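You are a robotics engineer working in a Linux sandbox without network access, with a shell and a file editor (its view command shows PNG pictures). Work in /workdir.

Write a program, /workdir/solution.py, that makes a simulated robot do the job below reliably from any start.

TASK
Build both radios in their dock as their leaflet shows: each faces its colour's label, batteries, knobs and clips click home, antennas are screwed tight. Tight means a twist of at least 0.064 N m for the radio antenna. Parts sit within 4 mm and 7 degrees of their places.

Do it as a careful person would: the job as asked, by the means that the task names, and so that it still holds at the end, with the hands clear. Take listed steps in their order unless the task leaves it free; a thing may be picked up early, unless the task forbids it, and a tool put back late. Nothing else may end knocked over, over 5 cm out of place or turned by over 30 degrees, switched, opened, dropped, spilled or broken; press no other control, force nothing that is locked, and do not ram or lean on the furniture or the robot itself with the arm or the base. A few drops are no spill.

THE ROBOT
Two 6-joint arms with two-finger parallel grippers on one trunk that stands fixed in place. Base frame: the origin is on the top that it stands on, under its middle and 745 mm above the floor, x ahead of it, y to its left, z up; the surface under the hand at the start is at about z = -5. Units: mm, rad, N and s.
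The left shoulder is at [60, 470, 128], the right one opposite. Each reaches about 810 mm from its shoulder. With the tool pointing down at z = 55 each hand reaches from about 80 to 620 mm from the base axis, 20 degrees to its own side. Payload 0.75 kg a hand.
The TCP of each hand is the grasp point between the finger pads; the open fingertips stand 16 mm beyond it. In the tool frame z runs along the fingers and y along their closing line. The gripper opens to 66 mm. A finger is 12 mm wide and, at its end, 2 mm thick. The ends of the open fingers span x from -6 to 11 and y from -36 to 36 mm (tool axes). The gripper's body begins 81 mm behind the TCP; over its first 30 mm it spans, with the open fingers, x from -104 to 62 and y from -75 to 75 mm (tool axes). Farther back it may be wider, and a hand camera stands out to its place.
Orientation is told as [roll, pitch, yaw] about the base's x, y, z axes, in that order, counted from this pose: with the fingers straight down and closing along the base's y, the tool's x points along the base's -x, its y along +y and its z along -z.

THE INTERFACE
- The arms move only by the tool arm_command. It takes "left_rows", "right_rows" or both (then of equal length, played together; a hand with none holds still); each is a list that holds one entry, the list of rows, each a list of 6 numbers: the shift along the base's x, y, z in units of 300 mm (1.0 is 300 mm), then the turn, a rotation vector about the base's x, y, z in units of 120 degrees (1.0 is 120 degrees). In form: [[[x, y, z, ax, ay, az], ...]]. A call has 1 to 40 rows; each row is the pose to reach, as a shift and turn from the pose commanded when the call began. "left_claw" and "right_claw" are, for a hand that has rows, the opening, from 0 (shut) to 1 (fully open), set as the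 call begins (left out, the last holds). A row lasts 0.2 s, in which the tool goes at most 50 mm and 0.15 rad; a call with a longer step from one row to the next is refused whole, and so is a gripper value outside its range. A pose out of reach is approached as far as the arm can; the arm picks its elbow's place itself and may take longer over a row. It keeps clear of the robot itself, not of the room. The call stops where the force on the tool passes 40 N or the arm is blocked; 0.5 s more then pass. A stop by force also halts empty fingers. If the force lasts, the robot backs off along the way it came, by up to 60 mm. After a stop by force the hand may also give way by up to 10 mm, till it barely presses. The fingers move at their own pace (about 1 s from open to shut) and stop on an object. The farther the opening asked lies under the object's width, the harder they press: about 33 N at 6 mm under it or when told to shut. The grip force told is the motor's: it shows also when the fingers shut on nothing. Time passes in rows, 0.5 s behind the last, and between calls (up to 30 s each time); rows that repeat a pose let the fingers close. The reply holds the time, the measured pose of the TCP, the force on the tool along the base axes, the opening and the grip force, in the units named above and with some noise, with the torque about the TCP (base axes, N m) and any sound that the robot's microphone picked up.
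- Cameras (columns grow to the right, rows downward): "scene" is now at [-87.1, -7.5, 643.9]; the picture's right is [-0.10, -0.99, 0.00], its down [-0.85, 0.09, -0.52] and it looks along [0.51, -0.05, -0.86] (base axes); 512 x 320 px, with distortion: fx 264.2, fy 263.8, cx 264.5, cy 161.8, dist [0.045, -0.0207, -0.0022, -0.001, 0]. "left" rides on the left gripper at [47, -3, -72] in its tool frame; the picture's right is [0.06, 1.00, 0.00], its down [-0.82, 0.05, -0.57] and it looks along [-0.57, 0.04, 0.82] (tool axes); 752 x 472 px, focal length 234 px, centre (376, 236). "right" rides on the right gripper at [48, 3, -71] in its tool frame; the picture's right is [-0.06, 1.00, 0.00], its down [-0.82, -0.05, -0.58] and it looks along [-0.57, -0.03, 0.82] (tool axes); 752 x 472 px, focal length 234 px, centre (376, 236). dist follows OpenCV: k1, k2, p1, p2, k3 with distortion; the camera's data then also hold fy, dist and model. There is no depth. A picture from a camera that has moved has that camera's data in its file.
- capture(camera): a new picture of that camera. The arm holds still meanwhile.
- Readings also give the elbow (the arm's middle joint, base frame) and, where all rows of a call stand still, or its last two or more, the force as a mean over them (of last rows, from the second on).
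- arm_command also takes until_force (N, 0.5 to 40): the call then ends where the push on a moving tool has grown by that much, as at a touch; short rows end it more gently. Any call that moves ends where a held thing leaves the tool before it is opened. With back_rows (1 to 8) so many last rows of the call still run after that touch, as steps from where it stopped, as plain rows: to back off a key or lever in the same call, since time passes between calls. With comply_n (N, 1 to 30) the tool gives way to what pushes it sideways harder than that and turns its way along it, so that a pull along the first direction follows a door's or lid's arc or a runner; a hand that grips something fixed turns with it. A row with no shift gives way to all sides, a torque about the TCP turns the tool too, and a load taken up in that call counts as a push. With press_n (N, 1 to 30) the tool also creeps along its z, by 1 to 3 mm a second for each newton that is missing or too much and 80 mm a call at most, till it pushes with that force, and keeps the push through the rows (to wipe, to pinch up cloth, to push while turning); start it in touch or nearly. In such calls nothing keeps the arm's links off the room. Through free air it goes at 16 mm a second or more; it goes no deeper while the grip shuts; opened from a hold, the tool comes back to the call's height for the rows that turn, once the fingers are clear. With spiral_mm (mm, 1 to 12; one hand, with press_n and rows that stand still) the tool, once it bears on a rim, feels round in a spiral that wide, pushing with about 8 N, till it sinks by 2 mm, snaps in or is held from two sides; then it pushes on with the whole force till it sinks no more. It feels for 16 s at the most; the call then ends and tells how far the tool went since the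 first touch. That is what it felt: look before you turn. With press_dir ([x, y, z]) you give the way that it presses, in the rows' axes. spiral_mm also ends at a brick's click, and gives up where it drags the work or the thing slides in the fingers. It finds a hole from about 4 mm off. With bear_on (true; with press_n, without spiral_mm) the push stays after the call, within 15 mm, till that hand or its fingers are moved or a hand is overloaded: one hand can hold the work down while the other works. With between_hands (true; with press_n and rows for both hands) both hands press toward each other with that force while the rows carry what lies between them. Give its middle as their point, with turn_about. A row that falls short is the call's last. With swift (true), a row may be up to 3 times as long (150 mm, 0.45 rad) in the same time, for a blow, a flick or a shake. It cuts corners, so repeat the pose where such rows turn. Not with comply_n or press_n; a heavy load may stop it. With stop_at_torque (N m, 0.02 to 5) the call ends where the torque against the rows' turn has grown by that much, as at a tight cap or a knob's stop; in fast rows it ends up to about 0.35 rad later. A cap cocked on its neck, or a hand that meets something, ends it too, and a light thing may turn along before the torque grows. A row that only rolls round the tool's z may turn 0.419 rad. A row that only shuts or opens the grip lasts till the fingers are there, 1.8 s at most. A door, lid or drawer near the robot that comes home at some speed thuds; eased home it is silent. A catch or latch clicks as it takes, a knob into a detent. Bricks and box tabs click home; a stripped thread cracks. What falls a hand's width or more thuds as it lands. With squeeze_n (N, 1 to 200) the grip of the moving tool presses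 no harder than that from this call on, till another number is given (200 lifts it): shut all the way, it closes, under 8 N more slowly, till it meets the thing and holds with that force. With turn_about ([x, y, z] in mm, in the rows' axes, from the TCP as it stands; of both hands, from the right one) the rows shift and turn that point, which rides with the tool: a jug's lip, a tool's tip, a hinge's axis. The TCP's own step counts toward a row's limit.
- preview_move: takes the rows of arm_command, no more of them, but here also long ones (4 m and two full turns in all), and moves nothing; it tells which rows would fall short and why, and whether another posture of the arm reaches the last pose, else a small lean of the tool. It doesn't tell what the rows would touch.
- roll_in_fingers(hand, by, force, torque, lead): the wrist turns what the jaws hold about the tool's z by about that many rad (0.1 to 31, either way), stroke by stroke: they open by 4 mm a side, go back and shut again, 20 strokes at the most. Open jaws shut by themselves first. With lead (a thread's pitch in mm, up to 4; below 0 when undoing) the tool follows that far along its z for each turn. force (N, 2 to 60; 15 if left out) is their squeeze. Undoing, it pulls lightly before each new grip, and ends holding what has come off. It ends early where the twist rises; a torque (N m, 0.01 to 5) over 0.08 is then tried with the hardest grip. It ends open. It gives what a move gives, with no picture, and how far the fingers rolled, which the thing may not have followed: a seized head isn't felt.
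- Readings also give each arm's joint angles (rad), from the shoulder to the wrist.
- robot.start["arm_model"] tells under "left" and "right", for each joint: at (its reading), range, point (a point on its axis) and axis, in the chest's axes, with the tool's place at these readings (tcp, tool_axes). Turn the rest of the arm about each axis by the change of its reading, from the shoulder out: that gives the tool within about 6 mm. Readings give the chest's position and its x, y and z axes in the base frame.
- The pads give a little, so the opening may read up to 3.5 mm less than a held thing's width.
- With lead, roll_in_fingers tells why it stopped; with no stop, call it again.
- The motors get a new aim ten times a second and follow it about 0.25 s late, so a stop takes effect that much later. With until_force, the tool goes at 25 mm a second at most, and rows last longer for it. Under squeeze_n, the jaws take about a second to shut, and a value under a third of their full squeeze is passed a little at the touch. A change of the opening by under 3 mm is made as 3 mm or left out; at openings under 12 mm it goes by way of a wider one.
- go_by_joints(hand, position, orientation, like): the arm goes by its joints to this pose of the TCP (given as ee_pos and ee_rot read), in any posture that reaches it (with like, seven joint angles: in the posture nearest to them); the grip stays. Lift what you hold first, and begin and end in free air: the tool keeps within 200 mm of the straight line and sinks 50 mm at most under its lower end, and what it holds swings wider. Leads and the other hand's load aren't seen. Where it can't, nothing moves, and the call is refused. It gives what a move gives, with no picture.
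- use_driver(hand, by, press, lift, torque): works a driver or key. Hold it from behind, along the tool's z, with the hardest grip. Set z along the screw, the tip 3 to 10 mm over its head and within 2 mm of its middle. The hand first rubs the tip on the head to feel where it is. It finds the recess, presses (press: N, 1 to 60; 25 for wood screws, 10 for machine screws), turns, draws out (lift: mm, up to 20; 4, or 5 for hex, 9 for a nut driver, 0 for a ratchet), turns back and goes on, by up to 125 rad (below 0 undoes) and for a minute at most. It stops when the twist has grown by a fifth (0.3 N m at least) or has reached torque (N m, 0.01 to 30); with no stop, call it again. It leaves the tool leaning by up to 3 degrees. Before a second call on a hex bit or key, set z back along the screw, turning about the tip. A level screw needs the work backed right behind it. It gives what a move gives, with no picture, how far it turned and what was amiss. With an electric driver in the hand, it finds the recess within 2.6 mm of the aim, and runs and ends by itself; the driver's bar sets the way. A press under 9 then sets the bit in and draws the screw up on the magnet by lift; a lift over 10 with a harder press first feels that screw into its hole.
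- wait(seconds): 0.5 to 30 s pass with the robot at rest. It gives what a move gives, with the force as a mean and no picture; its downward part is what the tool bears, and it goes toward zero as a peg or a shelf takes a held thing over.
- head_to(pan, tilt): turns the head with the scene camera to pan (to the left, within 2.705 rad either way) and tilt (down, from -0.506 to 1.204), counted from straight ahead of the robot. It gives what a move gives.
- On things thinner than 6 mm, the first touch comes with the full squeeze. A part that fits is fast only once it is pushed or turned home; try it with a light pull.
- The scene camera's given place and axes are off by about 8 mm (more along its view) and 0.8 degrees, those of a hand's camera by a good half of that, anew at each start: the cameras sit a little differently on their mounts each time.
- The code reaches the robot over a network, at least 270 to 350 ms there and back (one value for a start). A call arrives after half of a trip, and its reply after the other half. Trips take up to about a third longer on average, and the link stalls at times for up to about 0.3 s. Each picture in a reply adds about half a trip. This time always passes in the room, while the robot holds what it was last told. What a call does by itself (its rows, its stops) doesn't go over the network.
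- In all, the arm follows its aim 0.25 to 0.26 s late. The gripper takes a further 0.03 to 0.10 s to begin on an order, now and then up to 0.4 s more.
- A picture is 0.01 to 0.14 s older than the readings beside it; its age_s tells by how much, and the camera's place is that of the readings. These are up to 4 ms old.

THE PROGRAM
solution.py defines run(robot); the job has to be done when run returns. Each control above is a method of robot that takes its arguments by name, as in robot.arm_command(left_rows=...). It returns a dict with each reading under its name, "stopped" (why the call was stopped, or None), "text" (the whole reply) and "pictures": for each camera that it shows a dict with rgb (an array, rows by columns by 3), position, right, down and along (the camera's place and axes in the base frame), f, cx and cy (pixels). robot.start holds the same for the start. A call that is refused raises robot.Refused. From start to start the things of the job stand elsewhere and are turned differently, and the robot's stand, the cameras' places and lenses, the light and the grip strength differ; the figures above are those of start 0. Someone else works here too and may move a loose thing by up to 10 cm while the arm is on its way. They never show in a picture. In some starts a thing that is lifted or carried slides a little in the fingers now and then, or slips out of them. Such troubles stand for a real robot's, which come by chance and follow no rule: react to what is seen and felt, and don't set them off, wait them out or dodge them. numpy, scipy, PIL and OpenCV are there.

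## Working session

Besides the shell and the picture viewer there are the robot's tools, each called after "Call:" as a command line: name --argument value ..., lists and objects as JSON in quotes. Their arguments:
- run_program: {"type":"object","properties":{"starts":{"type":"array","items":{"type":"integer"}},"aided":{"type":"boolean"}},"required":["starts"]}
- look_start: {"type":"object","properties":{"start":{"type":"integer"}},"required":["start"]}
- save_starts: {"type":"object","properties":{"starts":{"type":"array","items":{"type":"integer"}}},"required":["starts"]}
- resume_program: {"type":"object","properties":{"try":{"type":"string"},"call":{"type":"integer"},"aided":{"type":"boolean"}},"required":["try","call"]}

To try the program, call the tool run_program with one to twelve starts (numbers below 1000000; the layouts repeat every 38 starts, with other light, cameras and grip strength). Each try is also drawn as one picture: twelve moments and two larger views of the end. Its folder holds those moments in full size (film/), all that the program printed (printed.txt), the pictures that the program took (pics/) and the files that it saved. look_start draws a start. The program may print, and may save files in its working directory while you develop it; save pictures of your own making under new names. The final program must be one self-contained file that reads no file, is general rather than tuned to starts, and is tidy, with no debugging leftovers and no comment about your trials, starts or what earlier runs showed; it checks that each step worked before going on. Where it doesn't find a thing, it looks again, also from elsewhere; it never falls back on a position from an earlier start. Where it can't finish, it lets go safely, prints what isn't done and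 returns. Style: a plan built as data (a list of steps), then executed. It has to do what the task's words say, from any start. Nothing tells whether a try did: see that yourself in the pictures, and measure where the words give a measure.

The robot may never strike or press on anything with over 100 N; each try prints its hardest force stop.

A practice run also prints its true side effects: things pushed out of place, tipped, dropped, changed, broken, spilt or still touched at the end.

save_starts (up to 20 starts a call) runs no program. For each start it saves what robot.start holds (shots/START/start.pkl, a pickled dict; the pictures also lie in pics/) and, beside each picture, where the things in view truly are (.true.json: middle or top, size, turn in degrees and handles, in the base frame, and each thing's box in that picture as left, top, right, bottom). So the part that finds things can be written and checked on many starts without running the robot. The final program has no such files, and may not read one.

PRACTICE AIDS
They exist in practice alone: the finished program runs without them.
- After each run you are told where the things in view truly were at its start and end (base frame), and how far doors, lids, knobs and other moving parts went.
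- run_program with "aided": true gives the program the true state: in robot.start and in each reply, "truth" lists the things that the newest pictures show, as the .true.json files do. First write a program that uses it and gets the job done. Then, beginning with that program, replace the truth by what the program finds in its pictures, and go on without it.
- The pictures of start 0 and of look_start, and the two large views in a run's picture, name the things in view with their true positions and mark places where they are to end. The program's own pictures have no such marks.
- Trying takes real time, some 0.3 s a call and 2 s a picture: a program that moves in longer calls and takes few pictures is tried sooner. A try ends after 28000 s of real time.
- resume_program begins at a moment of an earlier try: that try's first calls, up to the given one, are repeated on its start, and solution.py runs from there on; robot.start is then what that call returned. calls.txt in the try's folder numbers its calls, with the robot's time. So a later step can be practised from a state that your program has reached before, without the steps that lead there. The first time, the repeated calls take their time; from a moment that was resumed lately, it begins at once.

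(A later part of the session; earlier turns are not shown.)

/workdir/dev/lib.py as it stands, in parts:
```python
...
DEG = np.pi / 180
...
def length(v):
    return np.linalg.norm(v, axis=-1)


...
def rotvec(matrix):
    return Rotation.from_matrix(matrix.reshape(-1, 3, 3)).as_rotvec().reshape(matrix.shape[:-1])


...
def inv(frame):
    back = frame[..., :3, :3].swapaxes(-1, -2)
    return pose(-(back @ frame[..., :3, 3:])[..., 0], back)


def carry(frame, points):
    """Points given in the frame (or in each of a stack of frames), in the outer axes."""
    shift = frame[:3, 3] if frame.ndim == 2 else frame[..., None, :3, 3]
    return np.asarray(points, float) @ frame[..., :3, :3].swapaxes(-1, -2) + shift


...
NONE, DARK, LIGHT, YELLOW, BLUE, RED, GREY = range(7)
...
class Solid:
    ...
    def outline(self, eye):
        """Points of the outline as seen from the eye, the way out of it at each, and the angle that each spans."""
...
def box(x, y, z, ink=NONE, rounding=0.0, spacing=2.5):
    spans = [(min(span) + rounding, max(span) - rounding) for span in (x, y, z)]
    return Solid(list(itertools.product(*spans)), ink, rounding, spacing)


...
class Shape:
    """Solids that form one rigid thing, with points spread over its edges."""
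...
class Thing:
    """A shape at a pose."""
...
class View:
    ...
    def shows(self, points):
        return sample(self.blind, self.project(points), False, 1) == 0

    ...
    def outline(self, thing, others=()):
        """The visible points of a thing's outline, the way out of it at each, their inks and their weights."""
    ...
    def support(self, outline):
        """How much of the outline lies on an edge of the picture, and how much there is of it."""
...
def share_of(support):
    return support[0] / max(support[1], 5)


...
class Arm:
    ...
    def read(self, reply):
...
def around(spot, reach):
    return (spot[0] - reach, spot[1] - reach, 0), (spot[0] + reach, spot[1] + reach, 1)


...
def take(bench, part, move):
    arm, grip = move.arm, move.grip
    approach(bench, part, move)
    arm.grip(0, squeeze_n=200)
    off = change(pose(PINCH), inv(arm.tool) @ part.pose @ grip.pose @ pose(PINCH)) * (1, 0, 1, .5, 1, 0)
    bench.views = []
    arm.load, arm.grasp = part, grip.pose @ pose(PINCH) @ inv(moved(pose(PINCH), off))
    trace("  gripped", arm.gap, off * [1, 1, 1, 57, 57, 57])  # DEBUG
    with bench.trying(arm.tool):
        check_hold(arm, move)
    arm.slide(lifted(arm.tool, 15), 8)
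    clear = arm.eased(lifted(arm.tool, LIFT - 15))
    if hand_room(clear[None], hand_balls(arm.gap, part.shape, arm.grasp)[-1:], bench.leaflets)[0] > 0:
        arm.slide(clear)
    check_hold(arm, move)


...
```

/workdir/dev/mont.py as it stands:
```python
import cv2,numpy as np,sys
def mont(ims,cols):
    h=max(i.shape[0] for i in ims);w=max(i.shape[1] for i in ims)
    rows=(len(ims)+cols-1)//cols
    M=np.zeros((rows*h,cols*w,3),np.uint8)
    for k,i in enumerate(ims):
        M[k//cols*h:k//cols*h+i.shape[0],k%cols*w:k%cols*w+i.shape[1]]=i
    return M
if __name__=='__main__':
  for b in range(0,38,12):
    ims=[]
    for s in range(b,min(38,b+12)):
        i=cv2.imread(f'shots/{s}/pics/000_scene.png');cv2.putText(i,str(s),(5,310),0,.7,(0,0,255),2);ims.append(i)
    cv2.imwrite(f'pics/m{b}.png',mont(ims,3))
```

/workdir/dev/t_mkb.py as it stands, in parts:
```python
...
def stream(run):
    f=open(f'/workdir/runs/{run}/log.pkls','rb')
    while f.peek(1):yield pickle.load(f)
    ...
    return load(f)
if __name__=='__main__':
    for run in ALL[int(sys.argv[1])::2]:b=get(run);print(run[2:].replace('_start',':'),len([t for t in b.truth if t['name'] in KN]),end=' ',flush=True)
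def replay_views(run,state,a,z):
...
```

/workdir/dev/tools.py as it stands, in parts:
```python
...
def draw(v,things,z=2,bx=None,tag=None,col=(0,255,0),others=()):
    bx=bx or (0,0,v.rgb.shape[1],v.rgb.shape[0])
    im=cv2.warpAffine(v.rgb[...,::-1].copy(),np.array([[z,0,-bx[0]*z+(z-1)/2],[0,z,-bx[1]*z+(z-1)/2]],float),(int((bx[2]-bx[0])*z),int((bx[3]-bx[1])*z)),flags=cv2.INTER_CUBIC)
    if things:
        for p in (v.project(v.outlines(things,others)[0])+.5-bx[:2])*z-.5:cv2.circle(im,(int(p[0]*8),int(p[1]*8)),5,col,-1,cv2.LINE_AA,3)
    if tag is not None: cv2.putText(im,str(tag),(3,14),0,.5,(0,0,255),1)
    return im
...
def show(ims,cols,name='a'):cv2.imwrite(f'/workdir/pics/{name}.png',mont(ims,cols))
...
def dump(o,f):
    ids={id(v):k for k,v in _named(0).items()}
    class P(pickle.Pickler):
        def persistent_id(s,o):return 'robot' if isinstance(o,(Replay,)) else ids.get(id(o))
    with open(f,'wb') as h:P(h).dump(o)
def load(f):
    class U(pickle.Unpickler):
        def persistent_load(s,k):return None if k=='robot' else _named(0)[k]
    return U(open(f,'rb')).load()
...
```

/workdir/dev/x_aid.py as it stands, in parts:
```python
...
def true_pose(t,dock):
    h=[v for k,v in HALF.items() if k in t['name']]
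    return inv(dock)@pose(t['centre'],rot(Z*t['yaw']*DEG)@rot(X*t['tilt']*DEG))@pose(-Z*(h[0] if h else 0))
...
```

Call:
run_program --starts '[2316,2319]' --aided true

```text
start 2316: the program ran to its end; ended at 1954 s after 729 calls; force stops 0; side effects: none; picture: runs/043_start2316/film.png
truly, at the start (base frame, mm): yellow radio body middle [213.0, 212.0, 66.0], turned -37.0 degrees; blue radio body middle [109.0, -173.0, 66.0], turned -125.0 degrees; battery pack middle [252.0, 292.0, 15.0], turned -147.0 degrees; grey channel knob middle [174.0, 123.0, 14.0], turned 26.0 degrees; red volume knob middle [352.0, 72.0, 16.0], turned 132.0 degrees; belt clip middle [289.0, 194.0, 11.0], turned -8.0 degrees; radio antenna middle [373.0, 337.0, 50.0], turned -101.0 degrees; battery pack middle [273.0, -210.0, 15.0], turned -119.0 degrees; grey channel knob middle [95.0, -321.0, 14.0], turned 12.0 degrees; red volume knob middle [346.0, -58.0, 16.0], turned -102.0 degrees; belt clip middle [148.0, -357.0, 11.0], turned -106.0 degrees; radio antenna middle [247.0, -341.0, 50.0], turned -101.0 degrees; twin radio dock middle [241.0, 11.0, 28.0], turned -101.0 degrees; white parts board middle [251.0, 9.0, 33.0], turned -101.0 degrees; radio leaflet middle [484.0, -300.0, 130.0], turned -101.0 degrees; sauce pump leaflet middle [590.0, 174.0, 130.0], turned -101.0 degrees
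truly, at the end (base frame, mm): yellow radio body middle [249.0, 59.0, 86.0], turned -100.0 degrees; blue radio body middle [232.0, -39.0, 86.0], turned -101.0 degrees; battery pack middle [259.0, 57.0, 92.0], turned -100.0 degrees; grey channel knob middle [240.0, 60.0, 148.0], turned -171.0 degrees; red volume knob middle [236.0, 41.0, 146.0], turned 0.0 degrees; belt clip middle [262.0, 57.0, 111.0], turned -100.0 degrees; radio antenna middle [373.0, 337.0, 50.0], turned -101.0 degrees; battery pack middle [242.0, -41.0, 92.0], turned -101.0 degrees; grey channel knob middle [223.0, -38.0, 148.0], turned 79.0 degrees; red volume knob middle [220.0, -57.0, 146.0], turned 50.0 degrees; belt clip middle [164.0, -391.0, 1.0], turned -113.0 degrees; radio antenna middle [247.0, -341.0, 50.0], turned -101.0 degrees; radio leaflet middle [484.0, -300.0, 130.0], turned -101.0 degrees
Setback: the clip has turned in the fingers.
Setback: no clip was found.
Setback: no clip was found.
FAILED 9 no clip was found

start 2319: the program ran to its end; ended at 1600 s after 670 calls; force stops 0; side effects: none; picture: runs/043_start2319/film.png
truly, at the start (base frame, mm): yellow radio body middle [455.0, 127.0, 12.0], turned 10.0 degrees; blue radio body middle [289.0, -199.0, 61.0], turned 93.0 degrees; battery pack middle [178.0, 62.0, 10.0], turned 43.0 degrees; grey channel knob middle [414.0, 394.0, 9.0], turned 7.0 degrees; red volume knob middle [361.0, -55.0, 10.0], turned -117.0 degrees; belt clip middle [262.0, 424.0, 1.0], turned 74.0 degrees; radio antenna middle [365.0, 371.0, 44.0], turned -92.0 degrees; battery pack middle [169.0, -231.0, 10.0], turned 60.0 degrees; grey channel knob middle [440.0, -191.0, -1.0], turned -179.0 degrees; red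 volume knob middle [384.0, -284.0, 10.0], turned 28.0 degrees; belt clip middle [168.0, -361.0, -1.0], turned 88.0 degrees; radio antenna middle [336.0, -318.0, 44.0], turned -92.0 degrees; twin radio dock middle [281.0, 30.0, 23.0], turned -92.0 degrees; white parts board middle [291.0, 29.0, 28.0], turned -92.0 degrees; sauce pump leaflet middle [608.0, 241.0, 124.0], turned -92.0 degrees; radio leaflet middle [548.0, -243.0, 124.0], turned -85.0 degrees
truly, at the end (base frame, mm): yellow radio body middle [282.0, 79.0, 81.0], turned -95.0 degrees; blue radio body middle [278.0, -20.0, 81.0], turned -95.0 degrees; battery pack middle [293.0, 79.0, 87.0], turned -95.0 degrees; grey channel knob middle [273.0, 79.0, 143.0], turned -74.0 degrees; red volume knob middle [272.0, 61.0, 140.0], turned 162.0 degrees; belt clip middle [296.0, 78.0, 105.0], turned -94.0 degrees; radio antenna middle [275.0, 99.0, 174.0], turned 7.0 degrees; battery pack middle [288.0, -21.0, 87.0], turned -95.0 degrees; grey channel knob middle [269.0, -20.0, 143.0], turned 114.0 degrees; red volume knob middle [268.0, -39.0, 140.0], turned 110.0 degrees; belt clip middle [291.0, -21.0, 105.0], turned -95.0 degrees; radio antenna middle [271.0, -1.0, 174.0], turned 118.0 degrees; radio leaflet middle [548.0, -243.0, 124.0], turned -85.0 degrees
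Setback: the clip is not where it was.
Setback: the right arm was stopped in row 13 (right hand): the held thing left the tool; the commanded pose is now the measured one.
An antenna is tight at 0.129 N m.
An antenna is tight at 0.134 N m.
```

```bash
cd /workdir; for s in 2316 2319; do sed -n '/state9/,$p' runs/043_start$s/trace.txt | grep -v "entered\|pressed\|^trim" | cut -c1-170 | head -26; echo; done; cat dev/vs.py
```

```text
saved state9.pkl at call 431
  found clip (378.4 -24.1 4) 0.70/0.90 tilt 72 err 0.6
== clip 1 right 24.12 (278.2 22.2 -7.4) (-0.1 -0.9 0.3) lean [41, 41] (32.5, 36, 0) SKEW
  #440 clip 0.91 true (381.8 7.8 -6.9) err (-0.2 0.2 0.4) tilt 72/72
  confirm 0.71 73.92 
  gripped 32.3 (-0.9 0 -1 0.3 -0.1 0)
  #448 clip 0.06 moved (0.2 0 -0.4 0 0.3 0) true (288.9 31.2 41.1) err (-10.6 -6.6 -6.8) tilt 90/72
! the clip has turned in the fingers
  #451 clip 0.31 moved (-9.7 0.3 14.4 -0.8 -3.8 0.3) true (388.8 16.3 41.1) err (-3 -9.2 -24.1) tilt 89/69
!! the clip has turned in the fingers
     rejected clip (409.6 -1.9 -7.5) 0.66/0.93 tilt 75 err 1.3
     rejected clip (409.5 -2 -8) 0.69/0.96 tilt 76 err 1.6
     rejected clip (409.7 -2.1 -7.3) 0.70/0.99 tilt 73 err 1.0
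!! no clip was found
     rejected clip (409.7 -1.8 -11.2) 0.67/0.88 tilt 81 err 4.8
!! no clip was found
FAILED 9 no clip was found
peak MB 359 cpu 142.29

saved state9.pkl at call 447
  found clip (401.7 -97.4 1.4) 0.48/0.47 tilt 94 err 8.1
== clip 1 right 7.82 (325 -28 7) (0 0 1) lean [34, 60] (30, 36, 4.5) 
  #456 clip 0.58 true (396 -129.4 -4.5) err (0 -3.1 8) tilt 72/93
  confirm 0.51 54.4 
! the clip is not where it was
!! the clip is not where it was
  found clip (401.8 -95.5 -5.9) 0.61/0.90 tilt 72 err 1.2
  found clip (402 -95.6 -5.5) 0.63/0.91 tilt 72 err 1.6
== clip 1 right 5.99 (325 -32 7) (0 0 1) lean [27, 45] (30, 42, 2.0) 
  #476 clip 0.86 true (396.4 -127.8 -17.1) err (1.2 0.2 0.9) tilt 72/72
  confirm 0.66 57.22 
  gripped 28.9 (-0.2 0 0.1 -0.2 0.3 0)
  [483 arm_command] stopped in row 13 (right hand): the held thing left the tool; the commanded pose is now the measured one
! the right arm was stopped in row 13 (right hand): the held thing left the tool; the commanded pose is now the measured one
!! the right arm was stopped in row 13 (right hand): the held thing left the tool; the commanded pose is now the measured one
  found clip (338.6 -79.1 3.6) 0.79/0.98 tilt 71 err 0.6
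== clip 1 right 3.01 (250 2.3 -7.4) (0 -1 0.3) lean [34, 33] (30, 42, 0.5) 
  #499 clip 0.96 true (337.7 -111.5 -7.8) err (0.4 0.3 0.2) tilt 71/71
  confirm 0.82 109.96 
  gripped 28.9 (-0.9 0 -0.6 -0.1 -0.3 0)
  #507 clip 0.96 moved (0.4 0 0.9 0.1 -3.4 0.2) true (248.5 5.6 30.2) err (0.5 -0.4 0.4) tilt 69/69
  parked (-0.4 1.1 -1.2 0.5 -0.2 0.1) (-0.9 0 4)
== clip 1 right 3.08 (325 -28 7) (0 0 1) lean [57, 15] (30, 42, 0.5) 
  #516 clip 1.00 true (249 3.1 -7.3) err (0.8 0.3 -0.2) tilt 72/72
  confirm 0.93 50.97 

import sys,cv2
sys.path.insert(0,'/workdir/dev')
from mont import mont
import os
r=sys.argv[1];n=sys.argv[2:];x0,y0,x1,y1=eval(os.environ.get('BOX','300,180,720,520'));c=min(len(n),3 if len(n)!=4 else 2);s=min(1,1300/(x1-x0)/c)
ims=[]
for k in n:
    im=cv2.resize(cv2.imread('/workdir/runs/%s/v%04d.jpg'%(r,int(k)))[y0:y1,x0:x1],None,fx=s,fy=s,interpolation=cv2.INTER_AREA);cv2.putText(im,k,(3,14),0,.5,(0,0,255),1);ims.append(im)
cv2.imwrite('/workdir/pics/a.png',mont(ims,c))
```

```bash
cd /workdir; cat > dev/t_pl.py <<'E'
from t_mkb import *
def ben(run,a,z):
    f='/tmp/pl_%s.pkl'%run
    if not os.path.exists(f):b=replay_views(run,9,a,z);b.robot.next=None;dump(b,f)
    return load(f)
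if __name__=='__main__':
  ims=[]
  for run,a,z in ('043_start2316',455,560),('043_start2319',447,476):
    b=ben(run,a,z);S=b.arms[1].base.pose;c=carry(S,(100,100,-125))
    V=[v for v in sorted(b.views,key=lambda v:length(v.eye-c)) if v.shows(c)][:8]
    def sc(w,h,top):
        t=Thing(Shape(box((0,w),(0,h),(top-.05,top),GREY)),S);return share_of(sum(v.support(v.outline(t)) for v in V))
    best=max((sc(w,h,top),w,h,top) for w in range(96,107,2) for h in range(96,107,2) for top in range(-130,-104,2));print(best,'table',carry(inv(S),(380,0,-10))[2])
    _,w,h,top=best
    ims+=[draw(v,[Thing(Shape(box((0,w),(0,h),(top-.05,top),GREY)),S)],2,around(v,c,75)) for v in V[:4]]
  show(ims,4)
E
cd dev; python t_pl.py
```

```text
(np.float64(0.746762330940258), 102, 104, -128) table -131.04078468839188
(np.float64(0.45932519426854446), 98, 98, -126) table -136.17234825897287
```

View /workdir/pics/a.png

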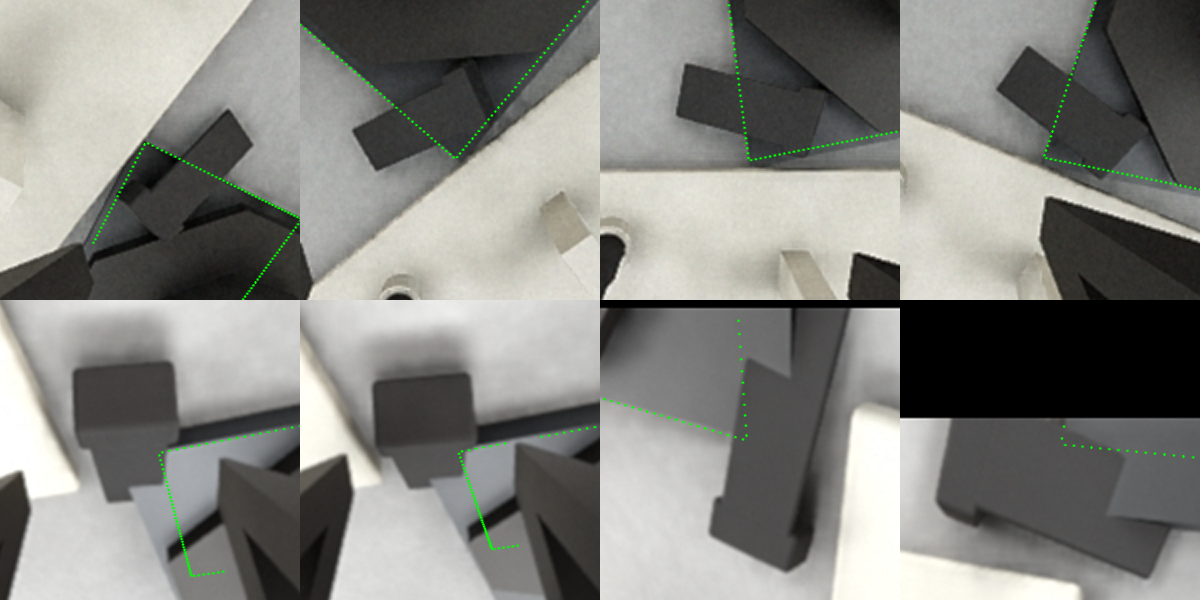

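```bash
cd /workdir; grep -h -A5 "SKEW" runs/03[3-9]_*/trace.txt runs/04[03]_*/trace.txt | grep -E "SKEW|moved|gripped" | sed -E 's/^(== [a-z]+ [a-z]*).*lean/\1/; s/true \([^)]*\)//; s/(gripped [0-9.]+).*/\1/' | tr '\n' ' ' | sed 's/==/\n/g' | cut -c1-190; cat > dev/t_sk.py <<'E'
from t_mkb import *
run='043_start2316'
b=replay_views(run,9,440,440);a=b.arms[1];t=[t for t in b.T if 'clip' in t['name']]
P0=max((true_pose(x,b.D) for x in t),key=lambda P:P[0,3])
for i,(n,kw,o) in enumerate(stream(run)):
    if i>440 and n!='capture':
        a.read(o)
        if 'squeeze_n' in kw:print('at grip',rotvec((inv(a.tool)@P0)[:3,:3])/DEG,(inv(a.tool)@P0)[:3,[0,2]].T)
    if i==448:
        P=max((true_pose(x,b.D) for x in o['truth'] if 'clip' in x['name']),key=lambda P:P[0,3]);print((inv(a.tool)@P)[:3,[0,2]].T);break
E
cd dev; echo; python t_sk.py
```

```text
 blue body [12, 12] (24.5, 34, 0) SKEW 
 blue body [11, 11] (24.5, 34, 0) SKEW 
 blue body [11, 11] (24.5, 34, 0) SKEW 
 blue body [11, 11] (24.5, 34, 0) SKEW 
 blue body [12, 12] (24.5, 34, 0) SKEW 
 blue body [12, 12] (24.5, 34, 0) SKEW 
 blue body [12, 12] (24.5, 34, 0) SKEW 
 blue body [12, 12] (24.5, 34, 0) SKEW 
 clip  [11, 11] (23.5, 33, 0) SKEW   gripped 20.1   #491 clip 1.00 moved (-0.3 -0.3 1.2 -0.4 1 0.5)  err (-0.9 0.2 -0.3) tilt 86/87 
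 clip  [3, 3] (23.5, 33, 0) SKEW   gripped 20.1   #544 clip 0.99 moved (0 0 -0.2 -0.8 -0.3 -0.3)  err (-0.1 -0.9 1.2) tilt 87/88 
 grey knob [1, 1] (17.3, 26.8, 0) SKEW   gripped 13.2   #187 grey knob 1.00 moved (0.1 -0.1 0.2 0 -0.2 0)  err (-0.5 -0.7 -0.5) tilt 90/90 
 battery  [31, 31] (50.5, 60, 0) SKEW   gripped 50.4   #147 battery 0.61 moved (-2.7 0 -3.1 -0.1 1.8 0.4)  err (6.6 2.6 1.5) tilt 91/89 
 clip  [3, 3] (32.5, 42, 0) SKEW   gripped 31.4   #442 clip 1.00 moved (0 -0.1 -0.2 -0.7 -3 0.5)  err (-0.1 0.2 0.5) tilt 69/69 
 clip  [20, 20] (26.5, 36, 0) SKEW   gripped 22.7   #426 clip 1.00 moved (-0.2 0.1 0.3 -0.2 -0.2 0.2)  err (0.4 0 1.3) tilt 82/82 
 grey knob [18, 18] (24.5, 34, 0) SKEW   gripped 21.7   #288 grey knob 0.95 moved (-0.1 0 0 -0.3 -0.2 0.7)  err (1.1 0.1 -0.6) tilt 84/90 
 clip  [7, 7] (32.5, 42, 0) SKEW   gripped 28.8   #450 clip 0.98 moved (-0.3 -0.1 0 0 -0.6 -0.1)  err (-0.6 -0.9 -1.6) tilt 82/82 
 clip  [3, 3] (26.5, 36, 0) SKEW   gripped 22.8   #473 clip 1.00 moved (0.2 -0.1 0 0.2 0.3 -0.9)  err (0.2 -0.7 -1.2) tilt 72/72 
 clip  [2, 2] (26.5, 36, 0) SKEW   gripped 22.8   #494 clip 0.97 moved (0 -0.1 -0.1 0.2 -0.1 0)  err (0.2 -0.2 -1.2) tilt 72/72 
 clip  [2, 2] (26.5, 36, 0) SKEW   gripped 22.8   #515 clip 0.98 moved (0 -0.1 -0.2 0.1 0.1 0)  err (-0.2 -0.5 -1.3) tilt 72/72 
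 clip  [2, 2] (26.5, 36, 0) SKEW   gripped 22.8   #540 clip 0.96 moved (0 -0.1 0.2 0.2 3 0.2)  err (-0.7 -0.9 -1.5) tilt 75/75 
 clip  [2, 2] (26.5, 36, 0) SKEW   gripped 22.8   #562 clip 1.00 moved (0 -0.1 -0.3 0.1 0.2 -0.5)  err (0.4 -0.4 -1.4) tilt 72/72 
 clip  [2, 2] (26.5, 36, 0) SKEW   gripped 22.8   #583 clip 0.96 moved (-0.1 -0.1 -0.5 0 -0.3 -0.3)  err (-0.6 -0.5 -1) tilt 72/72 
 clip  [2, 2] (26.5, 36, 0) SKEW   gripped 22.8   #606 clip 1.00 moved (0.2 -0.1 -0.2 -0.3 0.1 -0.1)  err (-0.1 -0.3 -1.8) tilt 72/72 
 clip  [2, 2] (26.5, 36, 0) SKEW   gripped 22.8   #626 clip 0.98 moved (0 -0.1 0.1 0.1 0.2 -0.3)  err (-0.4 -0.1 -1.3) tilt 72/72 
 clip  [2, 2] (26.5, 36, 0) SKEW   gripped 22.8   #647 clip 0.96 moved (0 -0.1 -0.2 0 0.1 0)  err (-0.3 -0.5 -1) tilt 72/72 
 clip  [2, 2] (26.5, 36, 0) SKEW   gripped 22.8   #670 clip 0.96 moved (-0.3 -0.1 0.2 0 0.2 -0.1)  err (-0.4 -0.6 -1.2) tilt 72/71 
 clip  [2, 2] (26.5, 36, 0) SKEW   gripped 22.8   #693 clip 1.00 moved (0.1 -0.1 -0.4 -0.2 0.2 0.2)  err (-0.3 -0.6 -1) tilt 72/72 
 clip  [2, 2] (26.5, 36, 0) SKEW   gripped 22.8   #717 clip 0.96 moved (0.1 -0.1 -0.2 -0.1 0.2 0.1)  err (-0.5 0.1 -0.5) tilt 72/72 
 clip  [2, 2] (26.5, 36, 0) SKEW   gripped 22.8   #739 clip 1.00 moved (0.1 -0.1 -0.1 -0.3 0.1 -0.3)  err (0 0 -0.9) tilt 72/72 
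 clip  [2, 2] (26.5, 36, 0) SKEW   gripped 22.8   #760 clip 0.96 moved (0.2 -0.1 0.3 0 0.1 -0.4)  err (-0.2 -0.2 -0.8) tilt 72/72 
 clip  [2, 2] (26.5, 36, 0) SKEW   gripped 22.8   #784 clip 1.00 moved (0 -0.1 -0.2 -0.2 -0.1 -0.1)  err (-0.6 0.3 -1.5) tilt 72/72 
 clip  [2, 2] (26.5, 36, 0) SKEW   gripped 22.8   #807 clip 0.96 moved (0.2 -0.1 -0.4 0 0.1 0.2)  err (-0.2 -0.2 -0.6) tilt 72/72 
 clip  [2, 2] (26.5, 36, 0) SKEW   gripped 22.8   #828 clip 1.00 moved (0.1 -0.1 -0.2 -0.1 0 -0.4)  err (-0.3 -0.6 -1.5) tilt 72/72 
 clip  [2, 2] (26.5, 36, 0) SKEW   gripped 22.8   #851 clip 0.96 moved (0.1 -0.1 -0.2 -0.1 -0.1 0.4)  err (-0.3 0.3 -0.6) tilt 72/72 
 clip  [2, 2] (26.5, 36, 0) SKEW   gripped 22.9   #873 clip 1.00 moved (0.2 -0.1 -0.4 -0.4 0.1 -0.8)  err (0.5 0 -0.4) tilt 73/72 
 clip  [2, 2] (26.5, 36, 0) SKEW   gripped 22.8   #897 clip 1.00 moved (0.1 -0.1 -0.3 -0.2 -0.2 -0.1)  err (0.1 -0.3 -1.4) tilt 72/72 
 clip  [2, 2] (26.5, 36, 0) SKEW   gripped 22.8   #920 clip 1.00 moved (0.1 -0.1 -0.2 -0.4 -0.1 -0.2)  err (-0.4 0.2 -1.6) tilt 72/72 
 grey knob [19, 19] (17.3, 26.8, 0) SKEW   gripped 13.0   #255 grey knob 0.96 moved (0 0 0.6 0 1 0)  err (0.2 -0.9 0.2) tilt 90/89 
 grey knob [0, 0] (17.3, 26.8, 0) SKEW   gripped 13.3   #240 grey knob 0.99 moved (0.1 0 0.1 0 1.2 0.1)  err (0 0.6 1.5) tilt 90/89 
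 clip  [8, 8] (26.5, 36, 0) SKEW   gripped 23.0   #388 clip 1.00 moved (-0.8 -0.1 0.1 -0.2 -0.1 0.8)  err (0.5 -0.4 0.6) tilt 63/63 
 clip  [12, 12] (23.5, 33, 0) SKEW   gripped 19.9   #701 clip 1.00 moved (0.4 0.1 0.4 -0.7 -0.3 -0.3)  err (-0.7 0.7 0.9) tilt 87/86 
 yellow body [19, 19] (24.5, 34, 0) SKEW   gripped 25.7   #67 yellow body 0.91 moved (0 0.2 -0.5 1 -0.3 -0.2)  err (-0.9 -0.2 1) tilt 90/90 
 clip  [27, 27] (26.5, 36, 0) SKEW   gripped 22.3   #548 clip 0.17 moved (-0.5 0 -0.5 0 -0.2 0)  err (-1.1 -1.4 -0.3) tilt 72/71 
 clip  [41, 41] (32.5, 36, 0) SKEW   gripped 32.3   #448 clip 0.06 moved (0.2 0 -0.4 0 0.3 0)  err (-10.6 -6.6 -6.8) tilt 90/72 

at grip [ -89.18 -103.32   11.79] [[ 0.    0.91  0.42]
 [-0.61  0.33 -0.72]]
[[-0.18  0.94  0.3 ]
 [-0.81  0.04 -0.59]]
```

```bash
cd /workdir && wc -l src/*.py && cat src/e_room.py
```

```text
   203 src/a_geometry.py
   136 src/b_shapes.py
   227 src/c_vision.py
   237 src/d_arm.py
   153 src/e_room.py
   250 src/f_finding.py
   349 src/g_bench.py
   157 src/h_planning.py
   258 src/i_skills.py
   117 src/j_job.py
  2087 total


# ---------------------------------------------------------------- keeping clear

def finger_balls():
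    """Balls (x, y, z, radius) on the skin of a finger; y counts outward from the pad."""
    sections = np.array([(-70, -25, 25, 6, 30), (-50, -31, 30, 6, 28), (-35, -26, 24, 5, 25),
                         (-15, -16.5, 16.5, 3, 17), (0, -9, 13, 1.2, 10), (16, -2, 9, 0, 2.5)])
    balls = []
    for z in (16, 12, 8, 4, 0, -5, -10, -15, -22, -29, -36, -44, -52, -61):
        x0, x1, y0, y1 = (np.interp(z, sections[:, 0], column) for column in sections.T[1:])
        spacing = 6 - (z - 16) / 10
        across = [(x, y) for x in np.linspace(x0, x1, int((x1 - x0) / spacing) + 2) for y in (y0, y1)]
        along = [(x, y) for x in (x0, x1) for y in np.linspace(y0, y1, int((y1 - y0) / spacing) + 2)[1:-1]]
        balls += [(x, y, z, 0) for x, y in across + along]
    return np.array(balls)


FINGER_BALLS = finger_balls()
HAND_BALLS = np.array([(x, y, -85, 20) for x in (-22, 0, 22) for y in np.linspace(-63, 63, 7)]
                      + [(x, y, -115, 29) for x in (-54, -79, -104) for y in (-13, 13)]
                      + [(0, 0, z, 40) for z in (-115, -145, -175, -205)] + [(47, 0, -82, 19)])
FOREARM_SHARES, FOREARM_RADIUS = np.linspace(0, .9, 8)[:, None], 42.0
TRUNK = Shape(lathe(0, 0, [(-20, 58), (50, 58)], spacing=30), lathe(0, 0, [(0, 35), (700, 35)], spacing=30))
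ARM_BASE = Shape(box((-200, 104), (-104, 104), (-150, -107), spacing=50),
                 *[lathe(0, 0, [(-128, radius), (top, radius)], spacing=30)
                   for top, radius in ((-98, 104), (-47, 78), (50, 58))])

# where the robot does not let a hand go, seen from that arm's shoulder
GUARDED = Thing(Shape(*[lathe(0, 0, [(-160, radius), (top, radius)], NONE, 12, 30)
                        for top, radius in ((-41, 111), (70, 60))]))


def hand_balls(gap, load=None, grasp=None):
    """Groups of balls that stand for the hand, and for the shape that it holds by that grasp, in the tool's frame."""
    fingers = np.vstack([(FINGER_BALLS + (0, gap / 2, 0, 0)) * (1, s, 1, 1) for s in SIDES])
    groups = [HAND_BALLS, fingers[fingers[:, 2] > -12], fingers[fingers[:, 2] <= -12]]
    return groups + ([np.pad(carry(inv(grasp), load.points), ((0, 0), (0, 1)))] if load else [])


def room_for(centres, radii, things, within):
    """For each set of balls, how far it stays from the table and the things, up to `within`."""
    room = np.minimum((centres[..., 2] - radii).min(-1) - TABLE_Z, within)
    reach, columns = within + np.max(radii), np.ascontiguousarray(centres.swapaxes(1, 2))
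    low, high = columns.min(2), columns.max(2)
    for thing in things:
        corners = carry(thing.pose, list(itertools.product(*zip(thing.shape.low, thing.shape.high))))
        near = (room > -25) & (low < corners.max(0) + reach).all(1) & (high > corners.min(0) - reach).all(1)
        if near.any():
            room[near] = np.minimum(room[near], (thing.distance(centres[near], reach) - radii).min(-1))
    return room


def hand_room(tools, balls, things, within=15.0):
    room = np.full(len(tools), float(within))
    for group in balls:
        open_ = room > -25
        room[open_] = np.minimum(room[open_], room_for(carry(tools[open_], group[:, :3]), group[:, 3], things, within))
    return room


def forearm(arm, joints):
    elbows, wrists = arm.model.elbow(joints), carry(arm.model.tool(joints), [-Z * HAND])
    return elbows[:, None] * (1 - FOREARM_SHARES) + wrists * FOREARM_SHARES


def arm_room(arm, joints, balls, things, within=15.0):
    """For each posture, how far the hand and the forearm stay from the things and from the arm's own base."""
    if len(joints) > 1000:
        return np.concatenate([arm_room(arm, half, balls, things, within) for half in np.array_split(joints, 2)])
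    room = np.minimum(hand_room(arm.model.tool(joints), balls, things, within),
                      room_for(forearm(arm, joints), FOREARM_RADIUS, things, within))
    tools, hand = links(joints)[1], np.vstack(balls[:3])
    near = length(tools[:, :2, 3]) < 270
    if near.any():
        from_guard = GUARDED.distance(carry(tools[near], hand[:, :3]), 50) - hand[:, 3]
        room[near] = np.minimum(room[near], 2 * from_guard.min(1))
    return room


def arm_as_things(arm):
    """Coarse hulls around an arm's links, for the other arm to keep off."""
    star = np.array(list(itertools.product((-1, 1), repeat=3))) * .85
    balls, elbow = np.vstack(hand_balls(arm.gap)), arm.model.elbow(arm.joints)
    hand = carry(arm.tool, (balls[:, None, :3] + star * (balls[:, None, 3:] + 3)).reshape(-1, 3))
    limbs = [np.vstack([end + star * FOREARM_RADIUS for end in (elbow, other)])
             for other in (carry(arm.tool, -Z * HAND), arm.model.shoulder()[:3, 3])]
    return [Thing(Shape(Solid(corners, spacing=30))) for corners in [hand] + limbs]


def low_ways(arm, goal, count=500):
    """Ways to the goal for a load that should not have far to fall; the lowest and shortest come first."""
    shares, by_joints = np.linspace(0, 1, 21), arm.model.tool(np.linspace(arm.joints, goal, 21))
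    start, end = by_joints[[0, -1]]
    a, b, ways = start[:3, 3], end[:3, 3], []
    for k in range(count):
        bends = a + np.sort(DICE.uniform(-.3, 1.3, (2, 1)), 0).clip(0, 1) * (b - a)
        bends += DICE.uniform((-140, -140, 0), (140, 140, 170), (2, 3)) * DICE.uniform(0, 1, 3) * min(k / 100, 1)
        corners = np.array([a, *bends, b])
        marks = np.r_[0, np.cumsum(length(np.diff(corners, axis=0)) + 1)]
        places = np.stack([np.interp(shares * marks[-1], marks, column) for column in corners.T], 1)
        turns = (by_joints if k % 2 else moved(start, shares[:, None] * change(start, end)))[:, :3, :3]
        ways.append(((marks[-1] + 300) * places[:, 2].mean(), pose(places, turns)))
    joints = arm.model.joints(arm.eased(np.array([way for _, way in sorted(ways, key=lambda way: way[0])])))
    joints[:, 0], joints[:, -1] = arm.joints, goal
    return joints[within_limits(joints[:, 2:-2]).all(1) & (np.abs(np.diff(joints, axis=1)).max((1, 2)) < .45), 1:]


def find_way(arm, goal, balls, things):
    """Joint angles to pass on a free way to the goal, or None."""
    ends = np.array([arm.joints, goal])
    room_at_ends = np.minimum(arm_room(arm, ends, balls, things, 20) - 1.5, 18)
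    tips = arm.model.tool(ends)[:, :3, 3]

    def clear(joints):
        away = length(arm.model.tool(joints)[:, None, :3, 3] - tips)
        needed = np.minimum((room_at_ends + .15 * np.maximum(away - 10, 0)).min(1), 18)
        return (within_limits(joints) | (away.min(1) < 60)) & (arm_room(arm, joints, balls, things, 20) >= needed)

    def free(a, b):
        return clear(np.linspace(a, b, int(np.max(np.abs(b - a) * (6, 6, 5, 2, 2.5, 1.3)) * 6) + 2)).all()

    def raised(joints, by):
        higher = arm.model.joints(moved(arm.model.tool(joints), np.r_[Z * by, 0, 0, 0]))
        higher[[3, 5]] = np.where(np.abs(higher - joints)[[3, 5]].max() < 1, higher[[3, 5]], joints[[3, 5]])
        return higher.clip(*EASY_RANGE)

    if arm.load:
        ways = low_ways(arm, goal)
        for station in (9, 4, 14, 1, 17, 7, 12):
            ways = ways[clear(ways[:, station])] if len(ways) else ways
        for way in ways[:20]:
            if all(free(a, b) for a, b in zip([ends[0], *way], way)):
                return way
    if free(*ends):
        return [goal]
    for up, down in ((60, 0), (0, 60), (60, 60), (130, 0), (0, 130), (130, 60), (60, 130), (130, 130), (220, 220)):
        corners = [ends[0], raised(ends[0], up), raised(goal, down), goal]
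        if all(free(a, b) for a, b in zip(corners, corners[1:])):
            return corners[1:]
    trees = [[[end]] for end in ends]
    for k in range(1500):
        tree, other = trees[k % 2], trees[1 - k % 2]
        branch = tree[DICE.integers(len(tree))]
        twig = (raised(branch[-1], DICE.uniform(0, 200))
                + DICE.normal(size=6) * (.2, .1, .1, .3, .1, .6) * DICE.uniform()
                + DICE.uniform(-.3, .4) * np.array([0, -1, 1, 0, 0, 0])).clip(*EASY_RANGE)
        if free(branch[-1], twig):
            tree.append([*branch, twig])
            for onward in sorted(other, key=lambda onward: length(onward[-1] - twig) + len(onward))[:2]:
                if free(twig, onward[-1]):
                    return (onward + tree[-1][::-1] if k % 2 else tree[-1] + onward[::-1])[1:]
    return None
```

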